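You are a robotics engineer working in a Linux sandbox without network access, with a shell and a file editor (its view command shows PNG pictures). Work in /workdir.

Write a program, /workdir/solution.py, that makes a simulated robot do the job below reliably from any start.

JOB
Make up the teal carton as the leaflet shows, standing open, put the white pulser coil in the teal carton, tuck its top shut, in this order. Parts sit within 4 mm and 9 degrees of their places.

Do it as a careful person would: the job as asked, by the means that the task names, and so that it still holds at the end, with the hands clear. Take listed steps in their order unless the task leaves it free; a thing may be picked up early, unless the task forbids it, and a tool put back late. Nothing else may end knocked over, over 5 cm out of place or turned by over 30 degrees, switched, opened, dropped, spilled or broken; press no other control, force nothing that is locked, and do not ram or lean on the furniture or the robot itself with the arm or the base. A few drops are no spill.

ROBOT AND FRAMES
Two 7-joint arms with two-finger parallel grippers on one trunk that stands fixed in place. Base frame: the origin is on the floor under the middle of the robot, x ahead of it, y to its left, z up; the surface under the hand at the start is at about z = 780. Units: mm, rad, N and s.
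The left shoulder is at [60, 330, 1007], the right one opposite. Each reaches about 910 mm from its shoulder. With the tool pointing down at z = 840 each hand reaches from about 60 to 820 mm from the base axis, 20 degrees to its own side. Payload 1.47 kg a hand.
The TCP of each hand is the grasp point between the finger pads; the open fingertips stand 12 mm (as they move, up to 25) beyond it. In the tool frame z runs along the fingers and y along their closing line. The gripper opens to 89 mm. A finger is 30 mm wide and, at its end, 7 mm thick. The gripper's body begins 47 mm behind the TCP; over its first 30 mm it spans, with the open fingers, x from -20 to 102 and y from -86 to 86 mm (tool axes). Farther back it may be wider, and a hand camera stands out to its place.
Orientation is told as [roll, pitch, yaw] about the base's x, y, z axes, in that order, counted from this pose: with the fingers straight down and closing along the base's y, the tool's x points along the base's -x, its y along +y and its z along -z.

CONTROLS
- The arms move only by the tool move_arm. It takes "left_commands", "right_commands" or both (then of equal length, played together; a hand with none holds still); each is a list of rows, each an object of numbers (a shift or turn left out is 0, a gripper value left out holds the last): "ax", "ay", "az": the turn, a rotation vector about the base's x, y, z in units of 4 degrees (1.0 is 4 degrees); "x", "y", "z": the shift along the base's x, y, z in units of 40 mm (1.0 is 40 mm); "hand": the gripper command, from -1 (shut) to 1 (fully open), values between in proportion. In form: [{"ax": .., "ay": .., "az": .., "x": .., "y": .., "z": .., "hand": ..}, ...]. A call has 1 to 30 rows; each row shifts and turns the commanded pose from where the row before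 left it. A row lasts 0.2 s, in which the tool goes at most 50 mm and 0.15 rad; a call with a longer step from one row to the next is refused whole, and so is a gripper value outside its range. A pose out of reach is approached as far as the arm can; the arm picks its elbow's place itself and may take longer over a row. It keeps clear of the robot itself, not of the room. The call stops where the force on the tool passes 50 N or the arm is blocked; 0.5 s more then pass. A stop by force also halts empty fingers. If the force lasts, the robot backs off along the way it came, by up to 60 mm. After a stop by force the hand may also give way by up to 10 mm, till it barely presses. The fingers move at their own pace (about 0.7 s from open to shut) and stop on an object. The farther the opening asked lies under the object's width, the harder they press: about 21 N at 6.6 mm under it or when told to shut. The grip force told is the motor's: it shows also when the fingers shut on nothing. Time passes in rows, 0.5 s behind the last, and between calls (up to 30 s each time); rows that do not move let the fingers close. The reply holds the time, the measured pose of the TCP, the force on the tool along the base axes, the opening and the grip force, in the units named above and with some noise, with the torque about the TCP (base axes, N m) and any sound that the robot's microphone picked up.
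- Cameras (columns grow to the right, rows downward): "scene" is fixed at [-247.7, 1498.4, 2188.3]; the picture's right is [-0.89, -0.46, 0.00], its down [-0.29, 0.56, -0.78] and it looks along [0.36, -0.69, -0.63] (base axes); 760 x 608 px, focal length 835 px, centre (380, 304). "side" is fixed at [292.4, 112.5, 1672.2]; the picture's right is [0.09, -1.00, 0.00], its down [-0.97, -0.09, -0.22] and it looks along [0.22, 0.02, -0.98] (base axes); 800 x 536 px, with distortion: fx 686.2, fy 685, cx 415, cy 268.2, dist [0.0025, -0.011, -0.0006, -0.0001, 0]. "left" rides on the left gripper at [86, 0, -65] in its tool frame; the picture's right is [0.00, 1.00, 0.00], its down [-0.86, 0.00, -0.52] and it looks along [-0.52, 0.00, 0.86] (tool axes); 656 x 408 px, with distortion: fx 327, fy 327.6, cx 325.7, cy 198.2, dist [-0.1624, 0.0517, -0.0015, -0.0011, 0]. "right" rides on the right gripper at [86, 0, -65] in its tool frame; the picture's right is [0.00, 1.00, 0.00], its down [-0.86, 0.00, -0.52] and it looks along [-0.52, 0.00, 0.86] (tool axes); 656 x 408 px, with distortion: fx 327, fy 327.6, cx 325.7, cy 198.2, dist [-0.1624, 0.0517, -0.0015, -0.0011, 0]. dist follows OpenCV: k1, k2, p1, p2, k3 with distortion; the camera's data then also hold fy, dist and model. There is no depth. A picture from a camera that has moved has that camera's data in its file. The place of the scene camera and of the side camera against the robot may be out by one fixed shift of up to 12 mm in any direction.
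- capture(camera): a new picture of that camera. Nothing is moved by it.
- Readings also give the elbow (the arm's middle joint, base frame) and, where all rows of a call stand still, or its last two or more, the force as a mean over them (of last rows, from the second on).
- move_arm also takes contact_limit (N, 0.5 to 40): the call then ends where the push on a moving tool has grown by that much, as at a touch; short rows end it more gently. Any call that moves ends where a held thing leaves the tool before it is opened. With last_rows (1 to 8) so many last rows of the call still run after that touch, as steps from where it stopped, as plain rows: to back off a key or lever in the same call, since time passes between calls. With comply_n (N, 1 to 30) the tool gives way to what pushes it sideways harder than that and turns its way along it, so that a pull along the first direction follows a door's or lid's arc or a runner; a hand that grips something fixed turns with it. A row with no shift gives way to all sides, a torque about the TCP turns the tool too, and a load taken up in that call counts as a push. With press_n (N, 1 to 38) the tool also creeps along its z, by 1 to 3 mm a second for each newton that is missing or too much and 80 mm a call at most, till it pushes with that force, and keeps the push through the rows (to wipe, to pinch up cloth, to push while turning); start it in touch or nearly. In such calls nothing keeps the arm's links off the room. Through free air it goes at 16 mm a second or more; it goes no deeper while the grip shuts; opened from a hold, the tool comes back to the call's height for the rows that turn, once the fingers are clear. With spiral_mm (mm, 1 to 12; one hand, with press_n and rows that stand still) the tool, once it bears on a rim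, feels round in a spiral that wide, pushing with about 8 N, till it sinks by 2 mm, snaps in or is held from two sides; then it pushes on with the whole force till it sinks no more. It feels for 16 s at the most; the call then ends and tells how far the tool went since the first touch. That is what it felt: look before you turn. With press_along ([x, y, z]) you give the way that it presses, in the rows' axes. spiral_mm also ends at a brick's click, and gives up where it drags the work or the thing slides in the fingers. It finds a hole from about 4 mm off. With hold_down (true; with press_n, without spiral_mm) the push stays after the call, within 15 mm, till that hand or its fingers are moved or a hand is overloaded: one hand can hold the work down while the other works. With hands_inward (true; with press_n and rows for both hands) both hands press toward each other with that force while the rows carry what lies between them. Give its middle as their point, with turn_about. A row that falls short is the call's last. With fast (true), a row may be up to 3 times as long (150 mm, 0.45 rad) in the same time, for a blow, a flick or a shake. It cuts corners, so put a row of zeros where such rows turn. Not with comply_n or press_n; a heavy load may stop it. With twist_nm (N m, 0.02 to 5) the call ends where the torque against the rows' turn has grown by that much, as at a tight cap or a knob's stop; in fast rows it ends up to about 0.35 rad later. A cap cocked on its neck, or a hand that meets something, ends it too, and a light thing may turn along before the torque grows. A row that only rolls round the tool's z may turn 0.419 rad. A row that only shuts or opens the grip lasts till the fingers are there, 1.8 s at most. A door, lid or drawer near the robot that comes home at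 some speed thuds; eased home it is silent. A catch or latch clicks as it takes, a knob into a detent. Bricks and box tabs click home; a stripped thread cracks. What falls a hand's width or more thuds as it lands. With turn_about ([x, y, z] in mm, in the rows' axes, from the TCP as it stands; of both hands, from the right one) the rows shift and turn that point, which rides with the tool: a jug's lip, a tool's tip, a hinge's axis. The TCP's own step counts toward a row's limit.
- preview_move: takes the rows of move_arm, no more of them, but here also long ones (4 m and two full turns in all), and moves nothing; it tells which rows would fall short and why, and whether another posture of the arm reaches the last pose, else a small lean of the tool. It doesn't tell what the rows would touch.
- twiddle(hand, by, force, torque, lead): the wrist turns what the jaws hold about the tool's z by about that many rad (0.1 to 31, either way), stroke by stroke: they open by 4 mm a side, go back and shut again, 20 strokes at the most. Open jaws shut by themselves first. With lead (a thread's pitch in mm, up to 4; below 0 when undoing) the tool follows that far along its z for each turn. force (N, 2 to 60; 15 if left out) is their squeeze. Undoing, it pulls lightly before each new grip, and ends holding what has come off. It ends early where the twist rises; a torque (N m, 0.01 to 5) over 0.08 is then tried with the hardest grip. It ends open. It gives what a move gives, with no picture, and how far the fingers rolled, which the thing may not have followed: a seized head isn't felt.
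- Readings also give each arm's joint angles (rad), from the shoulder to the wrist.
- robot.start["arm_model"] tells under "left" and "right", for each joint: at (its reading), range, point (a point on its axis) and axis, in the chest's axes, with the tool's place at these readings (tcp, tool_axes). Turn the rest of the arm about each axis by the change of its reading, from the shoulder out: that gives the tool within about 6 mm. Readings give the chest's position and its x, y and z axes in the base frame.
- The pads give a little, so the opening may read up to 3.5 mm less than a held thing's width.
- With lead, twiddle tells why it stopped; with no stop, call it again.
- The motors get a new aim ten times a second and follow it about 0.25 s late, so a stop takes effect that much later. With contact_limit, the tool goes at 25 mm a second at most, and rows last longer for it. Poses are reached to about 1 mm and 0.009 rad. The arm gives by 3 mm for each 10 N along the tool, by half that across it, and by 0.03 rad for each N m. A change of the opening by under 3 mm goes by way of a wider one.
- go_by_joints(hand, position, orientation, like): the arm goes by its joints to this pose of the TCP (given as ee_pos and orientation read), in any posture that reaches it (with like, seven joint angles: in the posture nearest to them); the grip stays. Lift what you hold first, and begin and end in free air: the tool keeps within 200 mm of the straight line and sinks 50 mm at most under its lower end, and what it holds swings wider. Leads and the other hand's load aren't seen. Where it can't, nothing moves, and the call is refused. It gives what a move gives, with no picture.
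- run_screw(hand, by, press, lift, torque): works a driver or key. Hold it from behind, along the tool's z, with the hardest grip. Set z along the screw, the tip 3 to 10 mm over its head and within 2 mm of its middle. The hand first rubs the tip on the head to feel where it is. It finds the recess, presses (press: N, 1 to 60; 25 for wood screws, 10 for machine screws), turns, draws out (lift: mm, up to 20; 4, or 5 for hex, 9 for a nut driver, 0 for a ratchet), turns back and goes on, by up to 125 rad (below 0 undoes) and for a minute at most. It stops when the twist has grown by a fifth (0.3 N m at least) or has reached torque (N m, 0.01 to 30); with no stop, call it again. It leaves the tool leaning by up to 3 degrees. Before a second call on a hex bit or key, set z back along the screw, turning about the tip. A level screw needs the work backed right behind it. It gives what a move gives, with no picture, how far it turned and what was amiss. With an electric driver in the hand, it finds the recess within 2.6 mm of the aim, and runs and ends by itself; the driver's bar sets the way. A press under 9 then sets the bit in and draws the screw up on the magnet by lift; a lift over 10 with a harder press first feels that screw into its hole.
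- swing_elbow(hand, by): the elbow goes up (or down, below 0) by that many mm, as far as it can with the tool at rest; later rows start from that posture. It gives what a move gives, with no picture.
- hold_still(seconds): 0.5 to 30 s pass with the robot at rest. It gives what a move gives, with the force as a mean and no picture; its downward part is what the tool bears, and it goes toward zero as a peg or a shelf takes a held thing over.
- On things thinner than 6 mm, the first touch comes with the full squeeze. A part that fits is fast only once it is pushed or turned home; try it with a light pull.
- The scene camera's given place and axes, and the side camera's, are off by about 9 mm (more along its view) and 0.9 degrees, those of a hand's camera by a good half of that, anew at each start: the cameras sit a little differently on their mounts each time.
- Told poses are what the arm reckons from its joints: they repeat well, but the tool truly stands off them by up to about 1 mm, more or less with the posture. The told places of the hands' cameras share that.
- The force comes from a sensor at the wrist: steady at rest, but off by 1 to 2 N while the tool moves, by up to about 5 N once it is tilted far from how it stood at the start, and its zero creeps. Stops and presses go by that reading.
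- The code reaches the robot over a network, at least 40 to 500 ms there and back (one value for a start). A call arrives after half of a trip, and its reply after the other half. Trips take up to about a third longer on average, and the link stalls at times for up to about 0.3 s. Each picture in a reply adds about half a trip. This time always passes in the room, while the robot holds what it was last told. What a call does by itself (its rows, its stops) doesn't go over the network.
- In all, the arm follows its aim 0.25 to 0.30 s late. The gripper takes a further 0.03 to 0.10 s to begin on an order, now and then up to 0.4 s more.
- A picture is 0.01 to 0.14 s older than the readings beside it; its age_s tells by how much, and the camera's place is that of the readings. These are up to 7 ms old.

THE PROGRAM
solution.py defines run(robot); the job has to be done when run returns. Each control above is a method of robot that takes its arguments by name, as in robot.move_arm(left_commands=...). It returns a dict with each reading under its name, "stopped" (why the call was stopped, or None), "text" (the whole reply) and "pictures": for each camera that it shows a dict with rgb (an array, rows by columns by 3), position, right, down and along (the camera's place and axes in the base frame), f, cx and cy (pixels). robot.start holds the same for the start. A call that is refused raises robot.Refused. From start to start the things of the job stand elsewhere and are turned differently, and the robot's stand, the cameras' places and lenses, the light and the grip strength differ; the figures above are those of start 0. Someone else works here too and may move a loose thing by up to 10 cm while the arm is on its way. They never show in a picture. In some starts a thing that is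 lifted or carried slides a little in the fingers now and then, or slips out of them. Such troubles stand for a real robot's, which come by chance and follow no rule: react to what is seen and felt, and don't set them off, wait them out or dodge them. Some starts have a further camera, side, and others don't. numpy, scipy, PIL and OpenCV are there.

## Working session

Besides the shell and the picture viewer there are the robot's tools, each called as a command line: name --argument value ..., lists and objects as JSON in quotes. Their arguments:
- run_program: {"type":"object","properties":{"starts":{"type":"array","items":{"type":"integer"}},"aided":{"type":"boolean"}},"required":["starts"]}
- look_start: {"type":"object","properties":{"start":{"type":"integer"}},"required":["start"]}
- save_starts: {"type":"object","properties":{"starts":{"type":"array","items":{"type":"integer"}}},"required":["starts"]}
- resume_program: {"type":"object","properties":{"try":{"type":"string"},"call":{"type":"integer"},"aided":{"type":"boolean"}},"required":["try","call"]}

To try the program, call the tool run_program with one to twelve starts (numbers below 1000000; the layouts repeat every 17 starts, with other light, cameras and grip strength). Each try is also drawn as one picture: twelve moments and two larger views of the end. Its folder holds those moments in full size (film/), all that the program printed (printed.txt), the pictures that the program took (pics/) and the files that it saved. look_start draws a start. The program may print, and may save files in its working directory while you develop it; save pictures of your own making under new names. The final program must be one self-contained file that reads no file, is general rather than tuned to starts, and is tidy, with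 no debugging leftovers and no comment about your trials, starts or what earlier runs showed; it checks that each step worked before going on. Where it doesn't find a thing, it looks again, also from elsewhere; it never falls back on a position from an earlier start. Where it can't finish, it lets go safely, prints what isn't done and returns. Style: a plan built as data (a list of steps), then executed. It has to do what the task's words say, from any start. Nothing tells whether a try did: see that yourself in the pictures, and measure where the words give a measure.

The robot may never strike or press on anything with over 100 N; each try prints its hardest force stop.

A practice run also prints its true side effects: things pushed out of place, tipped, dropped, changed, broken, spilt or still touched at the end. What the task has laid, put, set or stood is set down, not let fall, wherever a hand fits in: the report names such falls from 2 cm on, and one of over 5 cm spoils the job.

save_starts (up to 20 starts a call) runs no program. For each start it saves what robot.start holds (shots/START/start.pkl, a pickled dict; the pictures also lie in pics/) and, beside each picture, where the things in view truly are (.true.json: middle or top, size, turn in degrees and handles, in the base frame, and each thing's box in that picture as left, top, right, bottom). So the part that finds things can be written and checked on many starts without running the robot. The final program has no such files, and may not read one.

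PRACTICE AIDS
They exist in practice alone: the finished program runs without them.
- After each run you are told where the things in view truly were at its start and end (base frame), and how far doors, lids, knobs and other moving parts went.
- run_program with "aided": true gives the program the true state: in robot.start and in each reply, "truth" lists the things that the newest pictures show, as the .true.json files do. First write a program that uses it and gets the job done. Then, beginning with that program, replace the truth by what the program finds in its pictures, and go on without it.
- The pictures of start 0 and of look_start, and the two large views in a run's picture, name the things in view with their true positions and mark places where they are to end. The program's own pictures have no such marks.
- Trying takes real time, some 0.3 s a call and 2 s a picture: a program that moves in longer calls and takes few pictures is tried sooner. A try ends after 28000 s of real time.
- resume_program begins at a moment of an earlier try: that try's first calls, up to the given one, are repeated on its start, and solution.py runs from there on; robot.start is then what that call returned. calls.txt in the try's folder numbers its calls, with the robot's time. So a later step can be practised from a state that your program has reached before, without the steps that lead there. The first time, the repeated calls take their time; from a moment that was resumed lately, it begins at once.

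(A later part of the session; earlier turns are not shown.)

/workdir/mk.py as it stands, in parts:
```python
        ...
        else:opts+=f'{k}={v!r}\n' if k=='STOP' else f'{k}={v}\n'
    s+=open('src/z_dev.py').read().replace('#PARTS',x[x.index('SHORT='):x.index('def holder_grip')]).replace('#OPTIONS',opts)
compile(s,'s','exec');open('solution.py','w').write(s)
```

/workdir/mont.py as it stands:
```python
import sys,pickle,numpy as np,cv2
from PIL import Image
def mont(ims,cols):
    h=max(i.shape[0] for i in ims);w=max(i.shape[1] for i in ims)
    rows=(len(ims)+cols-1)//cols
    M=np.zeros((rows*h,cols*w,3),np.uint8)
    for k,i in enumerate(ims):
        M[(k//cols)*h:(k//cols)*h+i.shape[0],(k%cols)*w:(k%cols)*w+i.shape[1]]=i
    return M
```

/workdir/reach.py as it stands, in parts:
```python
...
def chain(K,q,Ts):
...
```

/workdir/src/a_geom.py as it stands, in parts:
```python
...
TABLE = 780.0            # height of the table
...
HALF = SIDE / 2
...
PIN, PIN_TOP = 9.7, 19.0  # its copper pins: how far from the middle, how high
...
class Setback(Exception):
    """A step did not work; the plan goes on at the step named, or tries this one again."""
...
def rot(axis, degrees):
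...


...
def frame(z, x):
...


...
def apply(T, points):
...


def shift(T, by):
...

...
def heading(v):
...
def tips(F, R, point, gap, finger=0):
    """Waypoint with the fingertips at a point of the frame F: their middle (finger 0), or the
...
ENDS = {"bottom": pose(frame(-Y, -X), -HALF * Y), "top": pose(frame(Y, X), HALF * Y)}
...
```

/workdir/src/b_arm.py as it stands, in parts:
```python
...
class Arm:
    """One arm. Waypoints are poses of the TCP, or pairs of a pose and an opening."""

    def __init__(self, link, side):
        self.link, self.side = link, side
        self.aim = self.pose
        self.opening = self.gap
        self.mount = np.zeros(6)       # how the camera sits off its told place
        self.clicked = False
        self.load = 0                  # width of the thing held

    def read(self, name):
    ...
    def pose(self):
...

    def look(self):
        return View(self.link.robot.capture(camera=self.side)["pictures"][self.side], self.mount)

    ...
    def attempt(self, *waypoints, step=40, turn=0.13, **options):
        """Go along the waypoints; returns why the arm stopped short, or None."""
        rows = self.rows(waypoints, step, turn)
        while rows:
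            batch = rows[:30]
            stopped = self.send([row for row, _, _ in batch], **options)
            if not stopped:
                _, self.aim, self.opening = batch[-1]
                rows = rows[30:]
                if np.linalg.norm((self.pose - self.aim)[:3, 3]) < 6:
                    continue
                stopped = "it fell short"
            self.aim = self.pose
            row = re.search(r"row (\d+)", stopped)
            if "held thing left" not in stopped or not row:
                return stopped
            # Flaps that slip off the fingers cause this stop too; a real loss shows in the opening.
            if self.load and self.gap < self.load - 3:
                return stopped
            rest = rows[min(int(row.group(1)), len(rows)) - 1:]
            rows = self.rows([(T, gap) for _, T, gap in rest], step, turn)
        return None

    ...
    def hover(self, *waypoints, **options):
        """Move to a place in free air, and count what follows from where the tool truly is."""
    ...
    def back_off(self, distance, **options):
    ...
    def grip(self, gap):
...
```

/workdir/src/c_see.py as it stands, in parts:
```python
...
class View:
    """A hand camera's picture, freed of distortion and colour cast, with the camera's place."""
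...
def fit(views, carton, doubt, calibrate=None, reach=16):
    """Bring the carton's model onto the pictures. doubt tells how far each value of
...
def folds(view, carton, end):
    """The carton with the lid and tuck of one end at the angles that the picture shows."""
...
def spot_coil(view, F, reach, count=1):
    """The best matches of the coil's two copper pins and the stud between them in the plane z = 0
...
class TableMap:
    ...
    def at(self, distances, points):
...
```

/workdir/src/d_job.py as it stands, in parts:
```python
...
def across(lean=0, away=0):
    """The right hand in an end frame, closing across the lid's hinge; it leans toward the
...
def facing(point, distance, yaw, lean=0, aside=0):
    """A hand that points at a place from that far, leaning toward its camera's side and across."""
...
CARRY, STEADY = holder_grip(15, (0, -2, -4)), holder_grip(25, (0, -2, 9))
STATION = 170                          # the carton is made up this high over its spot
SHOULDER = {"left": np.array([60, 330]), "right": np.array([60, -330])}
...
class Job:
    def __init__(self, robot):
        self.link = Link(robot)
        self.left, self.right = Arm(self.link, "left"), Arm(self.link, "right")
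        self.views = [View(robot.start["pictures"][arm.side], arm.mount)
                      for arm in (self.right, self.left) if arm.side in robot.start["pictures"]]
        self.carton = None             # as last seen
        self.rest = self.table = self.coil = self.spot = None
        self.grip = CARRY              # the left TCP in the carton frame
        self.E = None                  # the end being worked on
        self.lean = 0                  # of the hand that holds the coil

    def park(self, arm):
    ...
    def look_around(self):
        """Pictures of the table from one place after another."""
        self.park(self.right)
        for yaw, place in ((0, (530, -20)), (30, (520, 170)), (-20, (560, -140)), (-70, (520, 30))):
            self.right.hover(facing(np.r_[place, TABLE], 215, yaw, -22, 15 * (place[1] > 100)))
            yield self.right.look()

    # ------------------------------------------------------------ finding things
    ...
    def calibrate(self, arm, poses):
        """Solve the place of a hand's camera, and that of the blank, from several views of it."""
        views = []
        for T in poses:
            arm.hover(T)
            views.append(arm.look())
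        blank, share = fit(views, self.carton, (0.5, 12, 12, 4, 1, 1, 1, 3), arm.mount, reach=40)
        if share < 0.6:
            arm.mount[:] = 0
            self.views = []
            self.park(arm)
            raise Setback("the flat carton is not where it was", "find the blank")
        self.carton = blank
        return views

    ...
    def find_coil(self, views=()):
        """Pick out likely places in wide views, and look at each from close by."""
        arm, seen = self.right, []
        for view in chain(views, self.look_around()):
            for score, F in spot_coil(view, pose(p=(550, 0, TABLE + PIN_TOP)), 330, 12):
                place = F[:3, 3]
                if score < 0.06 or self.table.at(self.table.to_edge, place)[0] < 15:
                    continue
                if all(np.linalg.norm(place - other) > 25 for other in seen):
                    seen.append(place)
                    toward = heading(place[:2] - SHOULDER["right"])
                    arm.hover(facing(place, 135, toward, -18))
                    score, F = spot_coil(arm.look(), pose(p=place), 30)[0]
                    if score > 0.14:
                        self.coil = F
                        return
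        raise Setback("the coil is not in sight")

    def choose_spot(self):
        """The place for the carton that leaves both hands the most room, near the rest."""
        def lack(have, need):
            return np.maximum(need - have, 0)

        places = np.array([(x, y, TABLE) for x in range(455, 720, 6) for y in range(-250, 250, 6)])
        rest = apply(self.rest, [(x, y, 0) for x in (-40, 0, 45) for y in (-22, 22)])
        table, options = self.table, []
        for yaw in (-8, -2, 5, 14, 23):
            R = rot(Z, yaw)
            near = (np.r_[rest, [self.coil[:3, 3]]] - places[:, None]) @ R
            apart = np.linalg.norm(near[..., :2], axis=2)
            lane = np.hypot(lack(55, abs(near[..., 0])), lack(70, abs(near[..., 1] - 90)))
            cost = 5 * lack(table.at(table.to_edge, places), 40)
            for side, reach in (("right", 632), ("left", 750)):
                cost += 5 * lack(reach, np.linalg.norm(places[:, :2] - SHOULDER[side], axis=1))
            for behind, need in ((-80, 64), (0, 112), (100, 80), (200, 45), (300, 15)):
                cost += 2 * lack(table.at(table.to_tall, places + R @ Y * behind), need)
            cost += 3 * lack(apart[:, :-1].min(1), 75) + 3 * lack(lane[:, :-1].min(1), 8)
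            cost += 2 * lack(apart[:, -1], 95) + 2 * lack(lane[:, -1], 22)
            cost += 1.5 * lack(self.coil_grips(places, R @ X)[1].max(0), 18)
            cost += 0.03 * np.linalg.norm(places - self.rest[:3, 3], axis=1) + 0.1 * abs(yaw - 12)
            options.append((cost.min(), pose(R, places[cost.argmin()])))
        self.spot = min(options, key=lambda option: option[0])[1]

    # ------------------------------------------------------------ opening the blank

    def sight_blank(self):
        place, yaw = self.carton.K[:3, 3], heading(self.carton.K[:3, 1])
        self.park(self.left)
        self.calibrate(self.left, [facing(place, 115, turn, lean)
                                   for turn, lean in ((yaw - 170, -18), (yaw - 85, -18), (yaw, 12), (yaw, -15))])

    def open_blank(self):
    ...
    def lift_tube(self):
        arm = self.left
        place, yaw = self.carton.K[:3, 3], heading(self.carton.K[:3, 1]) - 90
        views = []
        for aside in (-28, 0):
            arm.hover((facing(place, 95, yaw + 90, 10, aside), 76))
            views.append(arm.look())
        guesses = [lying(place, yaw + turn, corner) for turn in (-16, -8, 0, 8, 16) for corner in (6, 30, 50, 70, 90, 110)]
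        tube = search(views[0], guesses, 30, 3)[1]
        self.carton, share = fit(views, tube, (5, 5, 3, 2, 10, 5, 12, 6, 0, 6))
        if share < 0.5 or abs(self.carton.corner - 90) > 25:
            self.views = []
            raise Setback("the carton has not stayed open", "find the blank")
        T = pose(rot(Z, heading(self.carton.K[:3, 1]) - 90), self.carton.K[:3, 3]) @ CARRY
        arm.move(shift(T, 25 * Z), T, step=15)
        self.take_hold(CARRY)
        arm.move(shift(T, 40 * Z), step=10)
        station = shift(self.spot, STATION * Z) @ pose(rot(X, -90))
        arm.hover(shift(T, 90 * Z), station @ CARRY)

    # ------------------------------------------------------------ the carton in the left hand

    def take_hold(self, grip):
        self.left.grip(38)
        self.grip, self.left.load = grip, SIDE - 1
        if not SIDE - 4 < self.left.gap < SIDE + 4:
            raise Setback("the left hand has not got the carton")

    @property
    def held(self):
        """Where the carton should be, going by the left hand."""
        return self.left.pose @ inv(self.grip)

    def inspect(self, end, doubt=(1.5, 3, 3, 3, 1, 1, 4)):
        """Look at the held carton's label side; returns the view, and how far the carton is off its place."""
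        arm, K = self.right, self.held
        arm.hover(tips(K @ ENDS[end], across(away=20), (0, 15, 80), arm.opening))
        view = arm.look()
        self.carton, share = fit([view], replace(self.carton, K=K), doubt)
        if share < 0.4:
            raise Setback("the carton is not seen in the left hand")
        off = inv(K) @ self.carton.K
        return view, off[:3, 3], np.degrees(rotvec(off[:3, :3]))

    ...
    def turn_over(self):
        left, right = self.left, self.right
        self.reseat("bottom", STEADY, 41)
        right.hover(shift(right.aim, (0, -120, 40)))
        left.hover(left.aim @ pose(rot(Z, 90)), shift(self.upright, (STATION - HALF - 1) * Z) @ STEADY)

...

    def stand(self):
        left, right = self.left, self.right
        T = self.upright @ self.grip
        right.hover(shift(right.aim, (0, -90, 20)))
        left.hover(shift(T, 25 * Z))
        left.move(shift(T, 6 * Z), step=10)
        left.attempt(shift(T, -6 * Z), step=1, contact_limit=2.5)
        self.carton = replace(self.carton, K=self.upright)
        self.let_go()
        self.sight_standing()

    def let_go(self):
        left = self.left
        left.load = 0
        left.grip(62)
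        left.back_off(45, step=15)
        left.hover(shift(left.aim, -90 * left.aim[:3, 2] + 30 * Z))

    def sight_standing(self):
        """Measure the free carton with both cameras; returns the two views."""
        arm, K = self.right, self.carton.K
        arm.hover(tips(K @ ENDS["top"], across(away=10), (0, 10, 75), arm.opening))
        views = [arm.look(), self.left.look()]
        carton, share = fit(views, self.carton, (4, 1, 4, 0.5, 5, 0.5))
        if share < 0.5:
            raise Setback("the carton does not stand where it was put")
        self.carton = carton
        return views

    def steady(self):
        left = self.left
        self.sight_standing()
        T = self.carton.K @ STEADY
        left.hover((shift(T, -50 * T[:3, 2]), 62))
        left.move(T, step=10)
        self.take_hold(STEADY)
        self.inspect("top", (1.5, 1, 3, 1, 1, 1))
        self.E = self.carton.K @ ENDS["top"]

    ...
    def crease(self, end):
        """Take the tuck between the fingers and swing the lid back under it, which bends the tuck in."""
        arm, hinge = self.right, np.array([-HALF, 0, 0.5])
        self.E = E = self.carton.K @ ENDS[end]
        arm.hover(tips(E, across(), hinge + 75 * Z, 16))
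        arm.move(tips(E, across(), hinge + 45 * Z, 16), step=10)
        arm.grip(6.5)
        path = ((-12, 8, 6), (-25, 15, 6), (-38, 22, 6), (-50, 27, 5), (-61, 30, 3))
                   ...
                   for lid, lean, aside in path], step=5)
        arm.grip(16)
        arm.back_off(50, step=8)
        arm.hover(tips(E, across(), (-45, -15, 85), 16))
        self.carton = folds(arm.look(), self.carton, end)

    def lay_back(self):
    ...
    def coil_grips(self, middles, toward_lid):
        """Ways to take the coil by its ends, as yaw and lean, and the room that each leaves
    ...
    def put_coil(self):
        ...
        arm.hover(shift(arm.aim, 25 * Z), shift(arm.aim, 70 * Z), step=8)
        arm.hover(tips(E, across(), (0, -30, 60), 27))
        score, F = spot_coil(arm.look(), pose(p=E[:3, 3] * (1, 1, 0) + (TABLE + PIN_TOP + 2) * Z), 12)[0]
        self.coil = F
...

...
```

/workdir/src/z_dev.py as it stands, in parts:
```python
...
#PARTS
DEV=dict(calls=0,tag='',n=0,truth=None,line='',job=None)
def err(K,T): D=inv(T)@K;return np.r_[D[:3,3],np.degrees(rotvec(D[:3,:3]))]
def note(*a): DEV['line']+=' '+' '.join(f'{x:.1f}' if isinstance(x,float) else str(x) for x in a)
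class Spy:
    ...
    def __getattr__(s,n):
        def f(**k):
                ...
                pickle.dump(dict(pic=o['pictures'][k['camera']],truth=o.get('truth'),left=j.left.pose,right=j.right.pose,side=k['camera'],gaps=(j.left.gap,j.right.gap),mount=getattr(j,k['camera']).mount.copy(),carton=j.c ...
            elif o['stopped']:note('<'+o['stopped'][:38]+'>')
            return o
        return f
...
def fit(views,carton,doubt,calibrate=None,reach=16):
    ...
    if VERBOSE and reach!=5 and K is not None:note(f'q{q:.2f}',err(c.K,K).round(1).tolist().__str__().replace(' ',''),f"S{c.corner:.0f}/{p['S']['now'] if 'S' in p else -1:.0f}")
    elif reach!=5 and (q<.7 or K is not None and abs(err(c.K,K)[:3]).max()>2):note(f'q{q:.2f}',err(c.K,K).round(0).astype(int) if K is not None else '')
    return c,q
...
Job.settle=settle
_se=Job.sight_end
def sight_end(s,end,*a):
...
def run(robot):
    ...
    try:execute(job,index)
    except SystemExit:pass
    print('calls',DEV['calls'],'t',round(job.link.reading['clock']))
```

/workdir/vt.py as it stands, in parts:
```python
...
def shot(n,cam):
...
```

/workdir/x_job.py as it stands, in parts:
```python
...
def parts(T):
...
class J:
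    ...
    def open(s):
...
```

```bash
cd /workdir && for s in 0 4 7 9; do echo == $s; grep -n -i -E "short|reach|limit" runs/047_start$s/calls.txt | cut -c1-420 | head -4; done; sed -n 72,75p runs/047_start7/calls.txt | cut -c1-300; cat reach.py | head -60; cat kin.py
```

```text
== 0
== 4
== 7
== 9
72 113.9 s move_arm
73 117.2 s move_arm
74 117.3 s capture
75 118.8 s move_arm
from vt import *
from kin import Kin
st=pickle.load(open('shots/0/start.pkl','rb'));KL,KR=Kin(st,'left'),Kin(st,'right')
exec(src[src.index('def holder_grip'):src.index('class J')])
def chain(K,q,Ts):
    m=9;s=9;T0=K.fk(q)[0]
    for T in Ts:
        w=rotvec(T[:3,:3]@T0[:3,:3].T);n=int(np.linalg.norm(w)/.5)+1
        for i in range(1,n+1):
            q,e=K.ik(pose(cv2.Rodrigues(w*i/n)[0]@T0[:3,:3],T0[:3,3]+(T[:3,3]-T0[:3,3])*i/n),q,it=25)
            if e>2e-3:return -1,0
            m=min(m,K.margin(q));s=min(s,abs(q[5]))
        T0=T
    return m,s
def check(x,y,yaw,H=170):
    p=np.array([x,y,TABLE]);Ks=pose(rot(Z,yaw)@rot(X,-90),p+[0,0,H]);up=pose(rot(Z,yaw)@frame(Y,-X),p+[0,0,H]);K=shift(up,[0,0,23-H])
    W=pose(p=(540,170,820));T=K@STEADY
    a=chain(KL,np.array(PICKING),[W@GRIP,Ks@GRIP,Ks@STEADY,Ks@STEADY@pose(rot(Z,90)),up@STEADY,T,shift(T,-T[:3,2]*135)])
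    E=Ks@ENDS['bottom'];F=up@ENDS['top'];G=K@ENDS['top']
    b=chain(KR,np.array(WORKING),[tips(E,OVER,(0,0,75),60)[0],tips(E,across(0),(0,0,75),60)[0],tips(E,across(30),(-60,0,20),6)[0],tips(E,OVER,(0,0,0),60)[0],tips(F,across(0),(0,0,75),60)[0],tips(F,across(30),(-60,0,20),6)[0],tips(G,across(0),(0,0,0),60)[0],tips(G,across(15),(0,0,0),60)[0],tips(G,rot(X,-35)@across(0),(0,-20,10),8)[0]])
    return a,b
if __name__=='__main__':
  print(KL.lim.T)
  for yaw in(-15,5,25,40):
    print('yaw',yaw)
    for x in(470,530,590,650):
        print(x,' '.join('%4.1f/%.1f,%4.1f/%.1f |'%(*a,*b) for y in(120,40,-40,-120,-200) for a,b in[check(x,y,yaw)]))
import numpy as np
from scipy.spatial.transform import Rotation as Rot
class Kin:
    def __init__(s,start,h):
        m=start['arm_model'][h];c=np.array(start['chest position'])
        s.at=np.array(m['at']);s.lim=np.array(m['range']);s.p=np.array(m['point'])+c
        s.a=np.array(m['axis']);s.a/=np.linalg.norm(s.a,axis=1)[:,None]
        s.tcp=np.array(m['tcp'])+c;s.R=Rot.from_matrix(np.array(m['tool_axes']).T).as_matrix()
        s.K=[np.array([[0,-z,y],[z,0,-x],[-y,x,0]]) for x,y,z in s.a]
    def fk(s,q):
        R=np.eye(3);t=np.zeros(3);P=[];A=[]
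        for i in range(7):
            P.append(R@s.p[i]+t);A.append(R@s.a[i])
            d=q[i]-s.at[i];K=s.K[i];Q=np.eye(3)+np.sin(d)*K+(1-np.cos(d))*K@K
            t=t+R@(s.p[i]-Q@s.p[i]);R=R@Q
        T=np.eye(4);T[:3,:3]=R@s.R;T[:3,3]=R@s.tcp+t
        return T,np.array(P),np.array(A)
    def ik(s,T,q0,it=60,qn=None):
        q=np.array(q0,float)
        for k in range(it):
            F,P,A=s.fk(q)
            e=np.r_[(T[:3,3]-F[:3,3])/300,Rot.from_matrix(T[:3,:3]@F[:3,:3].T).as_rotvec()]
            J=np.r_[np.cross(A,F[:3,3]-P).T/300,A.T]
            Ji=J.T@np.linalg.inv(J@J.T+1e-4*np.eye(6))
            dq=Ji@e
            if qn is not None and k<it-8: dq+=0.3*(np.eye(7)-Ji@J)@(qn-q)
            elif np.abs(e).max()<1e-4:break
            dq*=min(1,0.4/max(np.abs(dq).max(),1e-9))
            q=np.clip(q+dq,s.lim[:,0],s.lim[:,1])
        return q,np.abs(e).max()
    def margin(s,q): return np.minimum(q-s.lim[:,0],s.lim[:,1]-q).min()
    def sols(s,T,n=30,seed=0):
        g=np.random.default_rng(seed);out=[]
        for i in range(n):
            q,e=s.ik(T,g.uniform(s.lim[:,0],s.lim[:,1])*.7+[0,0,0,.4,0,0,0],qn=np.array([0,0,0,1.5,0,.8,0.]))
            if e<1e-3 and all(np.abs(q-o).max()>.25 for o in out):out.append(q)
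        return sorted(out,key=lambda q:-s.margin(q))
```

```bash
cd /workdir && python3 - <<'E'
p='src/z_dev.py';s=open(p).read()
s=s.replace("            elif o['stopped']:note('<'+o['stopped'][:38]+'>')\n","""            elif o.get('stopped') and 'held thing' not in o['stopped'] and DEV['tag']!='stand':note('<'+o['stopped'][:60]+'>')
            LOG.append((DEV['calls'],DEV['tag'],n,k,{a:b for a,b in o.items() if a not in('pictures','truth')}))
""")
s=s.replace("DEV=dict(","LOG=[]\nDEV=dict(")
s=s.replace("    except SystemExit:pass\n","    except SystemExit:pass\n    finally:pickle.dump(LOG,open('log.pkl','wb'))\n")
s=s.replace("_se=Job.sight_end","""_att=Arm.attempt
def attempt(s,*w,**o):
    r=_att(s,*w,**o)
    if r=='it fell short':
        T=w[-1][0] if isinstance(w[-1],tuple) else w[-1];note('short',T[:3,3].round(),round(heading(T[:3,0])),(s.pose-T)[:3,3].round(),np.array(s.read('joint angles')))
    return r
Arm.attempt=attempt
_se=Job.sight_end""")
s=s.replace("elif reach!=5 and (q<.7 or K is not None and abs(err(c.K,K)[:3]).max()>2):","elif reach!=5 and (q<.65 or K is not None and c.corner>30 and abs(err(c.K,K)[:3]).max()>2.2):")
open(p,'w').write(s)
E
python3 - <<'E'
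import pickle,glob,numpy as np
np.set_printoptions(precision=1,suppress=True)
from scipy.spatial.transform import Rotation as R
for f in sorted(glob.glob('/workdir/runs/047_start4/d_01[3-5]*.pkl')):
    d=pickle.load(open(f,'rb'));T=d['right'];print(f[-24:],T[:3,3],T[:3,2],np.degrees(np.arctan2(T[1,0],T[0,0])).round(),[t['centre'] for t in d['truth'] if 'coil' in t['name']])
E
sed -n 132,152p runs/047_start4/calls.txt | tr '\n' ';'; python3 - <<'E'
import pickle
st=pickle.load(open('/workdir/shots/0/start.pkl','rb'));print(st['arm_model']['right'])
E
```

```text
_start4/d_0132_stand.pkl [476.3  -5.2 925.1] [-0.   0.2 -1. ] -76.0 [[533.0, 124.0, 790.0]]
_start4/d_0133_stand.pkl [476.3  -5.2 925.1] [-0.   0.2 -1. ] -76.0 [[533.0, 124.0, 790.0]]
rt4/d_0137_pick_coil.pkl [533.4 124.4 853.8] [-0. -0. -1.] 12.0 [[476.0, 148.0, 790.0]]
rt4/d_0143_pick_coil.pkl [425.6 -19.6 969.6] [ 0.4 -0.  -0.9] 0.0 [[476.0, 148.0, 790.0]]
rt4/d_0145_pick_coil.pkl [433.2 101.6 920.8] [ 0.2  0.2 -1. ] 49.0 [[476.0, 148.0, 790.0]]
132 218.4 s capture;133 218.7 s capture;134 219.8 s move_arm;135 223.4 s move_arm;136 226.4 s move_arm;137 226.6 s capture;138 228.1 s move_arm;139 229.3 s move_arm;140 230.1 s move_arm;141 233.2 s go_by_joints;142 235.5 s move_arm;143 235.7 s capture;144 238.0 s move_arm;145 238.2 s capture;146 239.8 s move_arm;147 240.7 s move_arm;148 242.6 s move_arm;149 244.1 s move_arm;150 245.7 s move_arm;151 246.9 s move_arm;{'at': [0.53809, 0.01885, 0.06545, 1.81776, -0.00105, 1.30481, -2.53788], 'range': [[-3.05433, 3.05433], [-2.02458, 2.05949], [-3.05433, 3.05433], [-0.05236, 3.15905], [-3.05433, 3.05433], [-1.65806, 3.10669], [-3.05433, 3.05433]], 'point': [[60.0, -330.0, 0.0], [60.0, -330.0, 0.0], [64.8, -327.2, 292.9], [108.0, -297.4, 292.0], [396.8, -98.2, 276.8], [396.8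, -98.2, 276.8], [459.4, -55.1, 179.8]], 'axis': [[0.0, 0.0, 1.0], [-0.5125, 0.8587, 0.0], [0.0163, 0.0097, 0.9998], [-0.5675, 0.8233, 0.0012], [0.7943, 0.5479, -0.2627], [-0.5678, 0.8232, 0.0002], [0.0001, 0.0003, -1.0]], 'slides': [False, False, False, False, False, False, False], 'tcp': [459.4, -55.0, 30.0], 'tool_axes': [[-1.0, 0.0, -0.0001], [0.0, 1.0, 0.0003], [0.0001, 0.0003, -1.0]]}
```

```bash
cd /workdir && python3 - <<'E'
from vt import *
for n in range(17):
    v,tr=shot(n,'right');p=parts(tr);c=p['coil'];r=[t for t in tr if t['name']=='blank rest'][0];l=[t for t in tr if 'leaflet' in t['name']][0]
    print(n,c['centre'][:2],c['yaw'],'r',round(np.hypot(c['centre'][0]-60,c['centre'][1]+330)),'rest',r['centre'][:2],r['yaw'],'leaf',l['centre'][:2],l['yaw'])
E
for f in runs/0*/printed.txt; do :; done; grep -l "moved" runs/*/printed.txt
```

```text
runs/037_start2/printed.txt
runs/038_start2/printed.txt
runs/042_start1/printed.txt
runs/042_start9/printed.txt
runs/043_start1/printed.txt
runs/047_start4/printed.txtTraceback (most recent call last):
  File "<stdin>", line 3, in <module>
IndexError: list index out of range
```

```bash
cd /workdir && python3 - <<'E'
from vt import *
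for n in range(17):
    v,tr=shot(n,'right');p=parts(tr);c=p['coil'];g=p['G']
    print(n,c['centre'][:2],c['yaw'],'r',round(np.hypot(c['centre'][0]-60,c['centre'][1]+330)),'blank',g['top'][:2],g['yaw'])
E
grep -h "moved" runs/03[78]*/printed.txt runs/04[23]*/printed.txt | cut -c1-200
```

```text
0 [490.0, 47.0] -53.0 r 572 blank [603.0, 192.0] -167.0
1 [534.0, -44.0] 138.0 r 554 blank [547.0, 56.0] -180.0
2 [539.0, -125.0] 17.0 r 521 blank [524.0, 102.0] 158.0
3 [549.0, -71.0] -19.0 r 553 blank [588.0, 74.0] -153.0
4 [533.0, 124.0] 102.0 r 656 blank [558.0, 196.0] 175.0
5 [491.0, 32.0] 44.0 r 563 blank [547.0, 83.0] -178.0
6 [583.0, 18.0] 40.0 r 628 blank [516.0, 143.0] 150.0
7 [592.0, -78.0] 136.0 r 589 blank [508.0, 138.0] -113.0
8 [598.0, -93.0] -67.0 r 588 blank [558.0, -6.0] 156.0
9 [530.0, 56.0] 94.0 r 608 blank [571.0, 212.0] 171.0
10 [540.0, 52.0] 23.0 r 613 blank [554.0, 163.0] 170.0
11 [555.0, 56.0] -36.0 r 628 blank [545.0, 194.0] 148.0
12 [489.0, -49.0] 49.0 r 513 blank [577.0, 66.0] -156.0
13 [581.0, 37.0] -74.0 r 637 blank [557.0, 170.0] 151.0
14 [573.0, -77.0] 130.0 r 572 blank [600.0, 33.0] -166.0
15 [536.0, -62.0] -153.0 r 546 blank [548.0, 51.0] 171.0
16 [517.0, -164.0] -111.0 r 486 blank [557.0, 48.0] -168.0
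  moved [-0.8  0.5 -1.2] [ 0.1 -2.3  0.1]
  moved [ 2.   0.  20.1] [-0.1 -2.1 -0.1]
  moved [-0.2 -0.  10.1] [ 0.1 -1.7  0.1]
  moved [-0.5  0.5 -1.6] [-0.  -2.2 -0. ]
  moved [-1.1 -0.  -0.2] [-0.1  0.1  0.1]
  moved [ 1.2  0.  -0.8] [-0.  -0.1  0. ]
  moved [ 0.3  0.5 22.6] [ 0.  31.4 -0. ]
  moved [41.4 -0.5 -0.1] [ 102.9 -103.4  -39.2]
  moved [ 3.3  0.5 11.1] [ 0.  19.4 -0. ]
  moved [-0.6 -0.  -0.6] [-0.1  0.1  0. ]
  moved [-0.1  0.  -0.1] [ 0.   0.3 -0.1]
  moved [ 0.3  0.5 -0.5] [-0.   0.4 -0. ]
  moved [-0.3 -0.  -0.1] [-0.   0.4 -0. ]
  moved [ 1.2  0.  -0.8] [0.  0.1 0. ]
```

```bash
cd /workdir && python3 - <<'E'
p='src/b_arm.py';s=open(p).read()
s=s.replace('''    def look(self):
        return View(''','''    def look(self, *waypoints):
        """A picture from the end of these waypoints, or from as near to it as the arm reaches."""
        stopped = self.attempt(*waypoints)
        if stopped not in (None, self.SHORT):
            raise Setback(f"the {self.side} arm stopped: {stopped}")
        if waypoints:
            self.aim = self.pose
        return View(''')
s=s.replace('stopped = "it fell short"','stopped = self.SHORT')
s=s.replace('''or pairs of a pose and an opening."""
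''','''or pairs of a pose and an opening."""
    SHORT = "it fell short"
''')
open(p,'w').write(s)

p='src/d_job.py';s=open(p).read()
def rep(a,b,n=1):
    global s
    assert s.count(a)>=1,a
    s=s.replace(a,b)
rep('''            self.right.hover(facing(np.r_[place, TABLE], 215, yaw, -22, 15 * (place[1] > 100)))
            yield self.right.look()
''','''            yield self.right.look(facing(np.r_[place, TABLE], 215, yaw, -22, 15 * (place[1] > 100)))
''')
rep('''        views = []
        for T in poses:
            arm.hover(T)
            views.append(arm.look())
''','''        views = [arm.look(T) for T in poses]
''')
rep('''        arm, seen = self.right, []
''','''        arm, seen = self.right, []
        rest = apply(self.rest, [(x, 0, PIN_TOP) for x in (-25, 0, 25)])
''')
rep('''                if all(np.linalg.norm(place - other) > 25 for other in seen):
''','''                if all(np.linalg.norm(place - other) > 25 for other in chain(seen, rest)):
''')
rep('''                    arm.hover(facing(place, 135, toward, -18))
                    score, F = spot_coil(arm.look(), pose(p=place), 30)[0]
''','''                    score, F = spot_coil(arm.look(facing(place, 135, toward, -18)), pose(p=place), 30)[0]
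''')
a=s.index('    def choose_spot');b=s.index('    # ------------------------------------------------------------ opening')
s=s[:a]+'''    def choose_spot(self):
        """The place for the carton that leaves both hands the most room, near the rest, and the
        station: a place in the air near it where the right hand reaches well."""
        def lack(have, need):
            return np.maximum(need - have, 0)

        places = np.array([(x, y, TABLE) for x in range(455, 720, 6) for y in range(-250, 250, 6)])
        rest = apply(self.rest, [(x, y, 0) for x in (-40, 0, 45) for y in (-22, 22)])
        reach = {side: np.linalg.norm(places[:, :2] - SHOULDER[side], axis=1) for side in SHOULDER}
        table, options = self.table, []
        for yaw in (-8, -2, 5, 14, 23):
            R = rot(Z, yaw)
            near = (np.r_[rest, [self.coil[:3, 3]]] - places[:, None]) @ R
            apart = np.linalg.norm(near[..., :2], axis=2)
            lane = np.hypot(lack(55, abs(near[..., 0])), lack(70, abs(near[..., 1] - 90)))
            hemmed = 5 * lack(table.at(table.to_edge, places), 40) + 5 * lack(750, reach["left"])
            for behind, need in ((-80, 64), (0, 112), (100, 80), (200, 45), (300, 15)):
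                hemmed += 2 * lack(table.at(table.to_tall, places + R @ Y * behind), need)
            cost = hemmed + 5 * lack(645, reach["right"])
            cost += 3 * lack(apart[:, :-1].min(1), 75) + 3 * lack(lane[:, :-1].min(1), 8)
            cost += 2 * lack(apart[:, -1], 95) + 2 * lack(lane[:, -1], 22)
            cost += 1.5 * lack(self.coil_grips(places, R @ X)[1].max(0), 18)
            cost += 0.03 * np.linalg.norm(places - self.rest[:3, 3], axis=1) + 0.1 * abs(yaw - 12)
            spot = places[cost.argmin()]
            aloft = hemmed + 20 * lack(585, reach["right"]) + 0.1 * np.linalg.norm(places - spot, axis=1)
            options.append((cost.min(), pose(R, spot), pose(R, places[aloft.argmin()] + STATION * Z)))
        _, self.spot, self.station = min(options, key=lambda option: option[0])

'''+s[b:]
rep("self.rest = self.table = self.coil = self.spot = None","self.rest = self.table = self.coil = self.spot = self.station = None")
rep("the carton is made up this high over its spot","the carton is made up this high over the table")
rep('''        views = []
        for aside in (-28, 0):
            arm.hover((facing(place, 95, yaw + 90, 10, aside), 76))
            views.append(arm.look())
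''','''        views = [arm.look((facing(place, 95, yaw + 90, 10, aside), 76)) for aside in (-28, 0)]
''')
rep('''        station = shift(self.spot, STATION * Z) @ pose(rot(X, -90))
        arm.hover(shift(T, 90 * Z), station @ CARRY)
''','''        arm.hover(shift(T, 70 * Z), self.station @ pose(rot(X, -90)) @ CARRY)
''')
rep('''        arm.hover(tips(K @ ENDS[end], across(away=20), (0, 15, 80), arm.opening))
        view = arm.look()
''','''        view = arm.look(tips(K @ ENDS[end], across(away=20), (0, 15, 80), arm.opening))
''')
rep('''shift(self.upright, (STATION - HALF - 1) * Z) @ STEADY)''','''self.station @ UPRIGHT @ STEADY)''')
rep('''    @property
    def upright(self):
        return self.spot @ pose(frame(Y, -X), (HALF + 1) * Z)

''','')
rep('''STATION = 170 ''','''UPRIGHT = pose(frame(Y, -X))           # the carton on its spot, the top lid's hinge away from the robot
STATION = 170 ''')
a=s.index('    def stand(self)');b=s.index('    def steady(self)')
s=s[:a]+'''    def stand(self):
        left, right = self.left, self.right
        K = shift(self.spot, (HALF + 1) * Z) @ UPRIGHT
        T = K @ self.grip
        right.hover(shift(right.aim, (0, -90, 20)))
        left.hover(shift(T, 45 * Z))
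        left.attempt(shift(T, 6 * Z), step=5, contact_limit=5)
        left.attempt(shift(T, -6 * Z), step=1, contact_limit=2.5)
        if left.pose[2, 3] > T[2, 3] + 8:
            left.hover(shift(T, 100 * Z))
            self.find_coil()
            self.choose_spot()
            self.park(right)
            raise Setback("something is in the way of the carton")
        self.carton = replace(self.carton, K=K)
        self.let_go()
        self.sight_standing()
        left.hover(shift(left.aim, self.spot[:3, :3] @ (0, 110, 110)))

    def let_go(self):
        left = self.left
        left.load = 0
        left.grip(62)
        left.back_off(45, step=15)

    def sight_standing(self):
        """Measure the free carton with both cameras; returns the two views."""
        K = self.carton.K
        views = [self.left.look(shift(K @ STEADY, 30 * Z - 135 * (K @ STEADY)[:3, 2])),
                 self.right.look(tips(K @ ENDS["top"], across(away=10), (0, 10, 75), self.right.opening))]
        carton, share = fit(views, self.carton, (4, 1, 4, 0.5, 5, 0.5))
        if share < 0.5:
            raise Setback("the carton does not stand where it was put")
        self.carton = carton
        return views

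'''+s[b:]
rep('''        arm.hover(tips(E, across(), (-45, -15, 85), 16))
        self.carton = folds(arm.look(), self.carton, end)
''','''        self.carton = folds(arm.look(tips(E, across(), (-45, -15, 85), 16)), self.carton, end)
''')
rep('''        arm.hover(tips(E, across(), (0, -30, 60), 27))
        score, F = spot_coil(arm.look(), pose(''','''        view = arm.look(tips(E, across(), (0, -30, 60), 27))
        score, F = spot_coil(view, pose(''')
open(p,'w').write(s)
E
./mk.py
```

```text
(no output)
```

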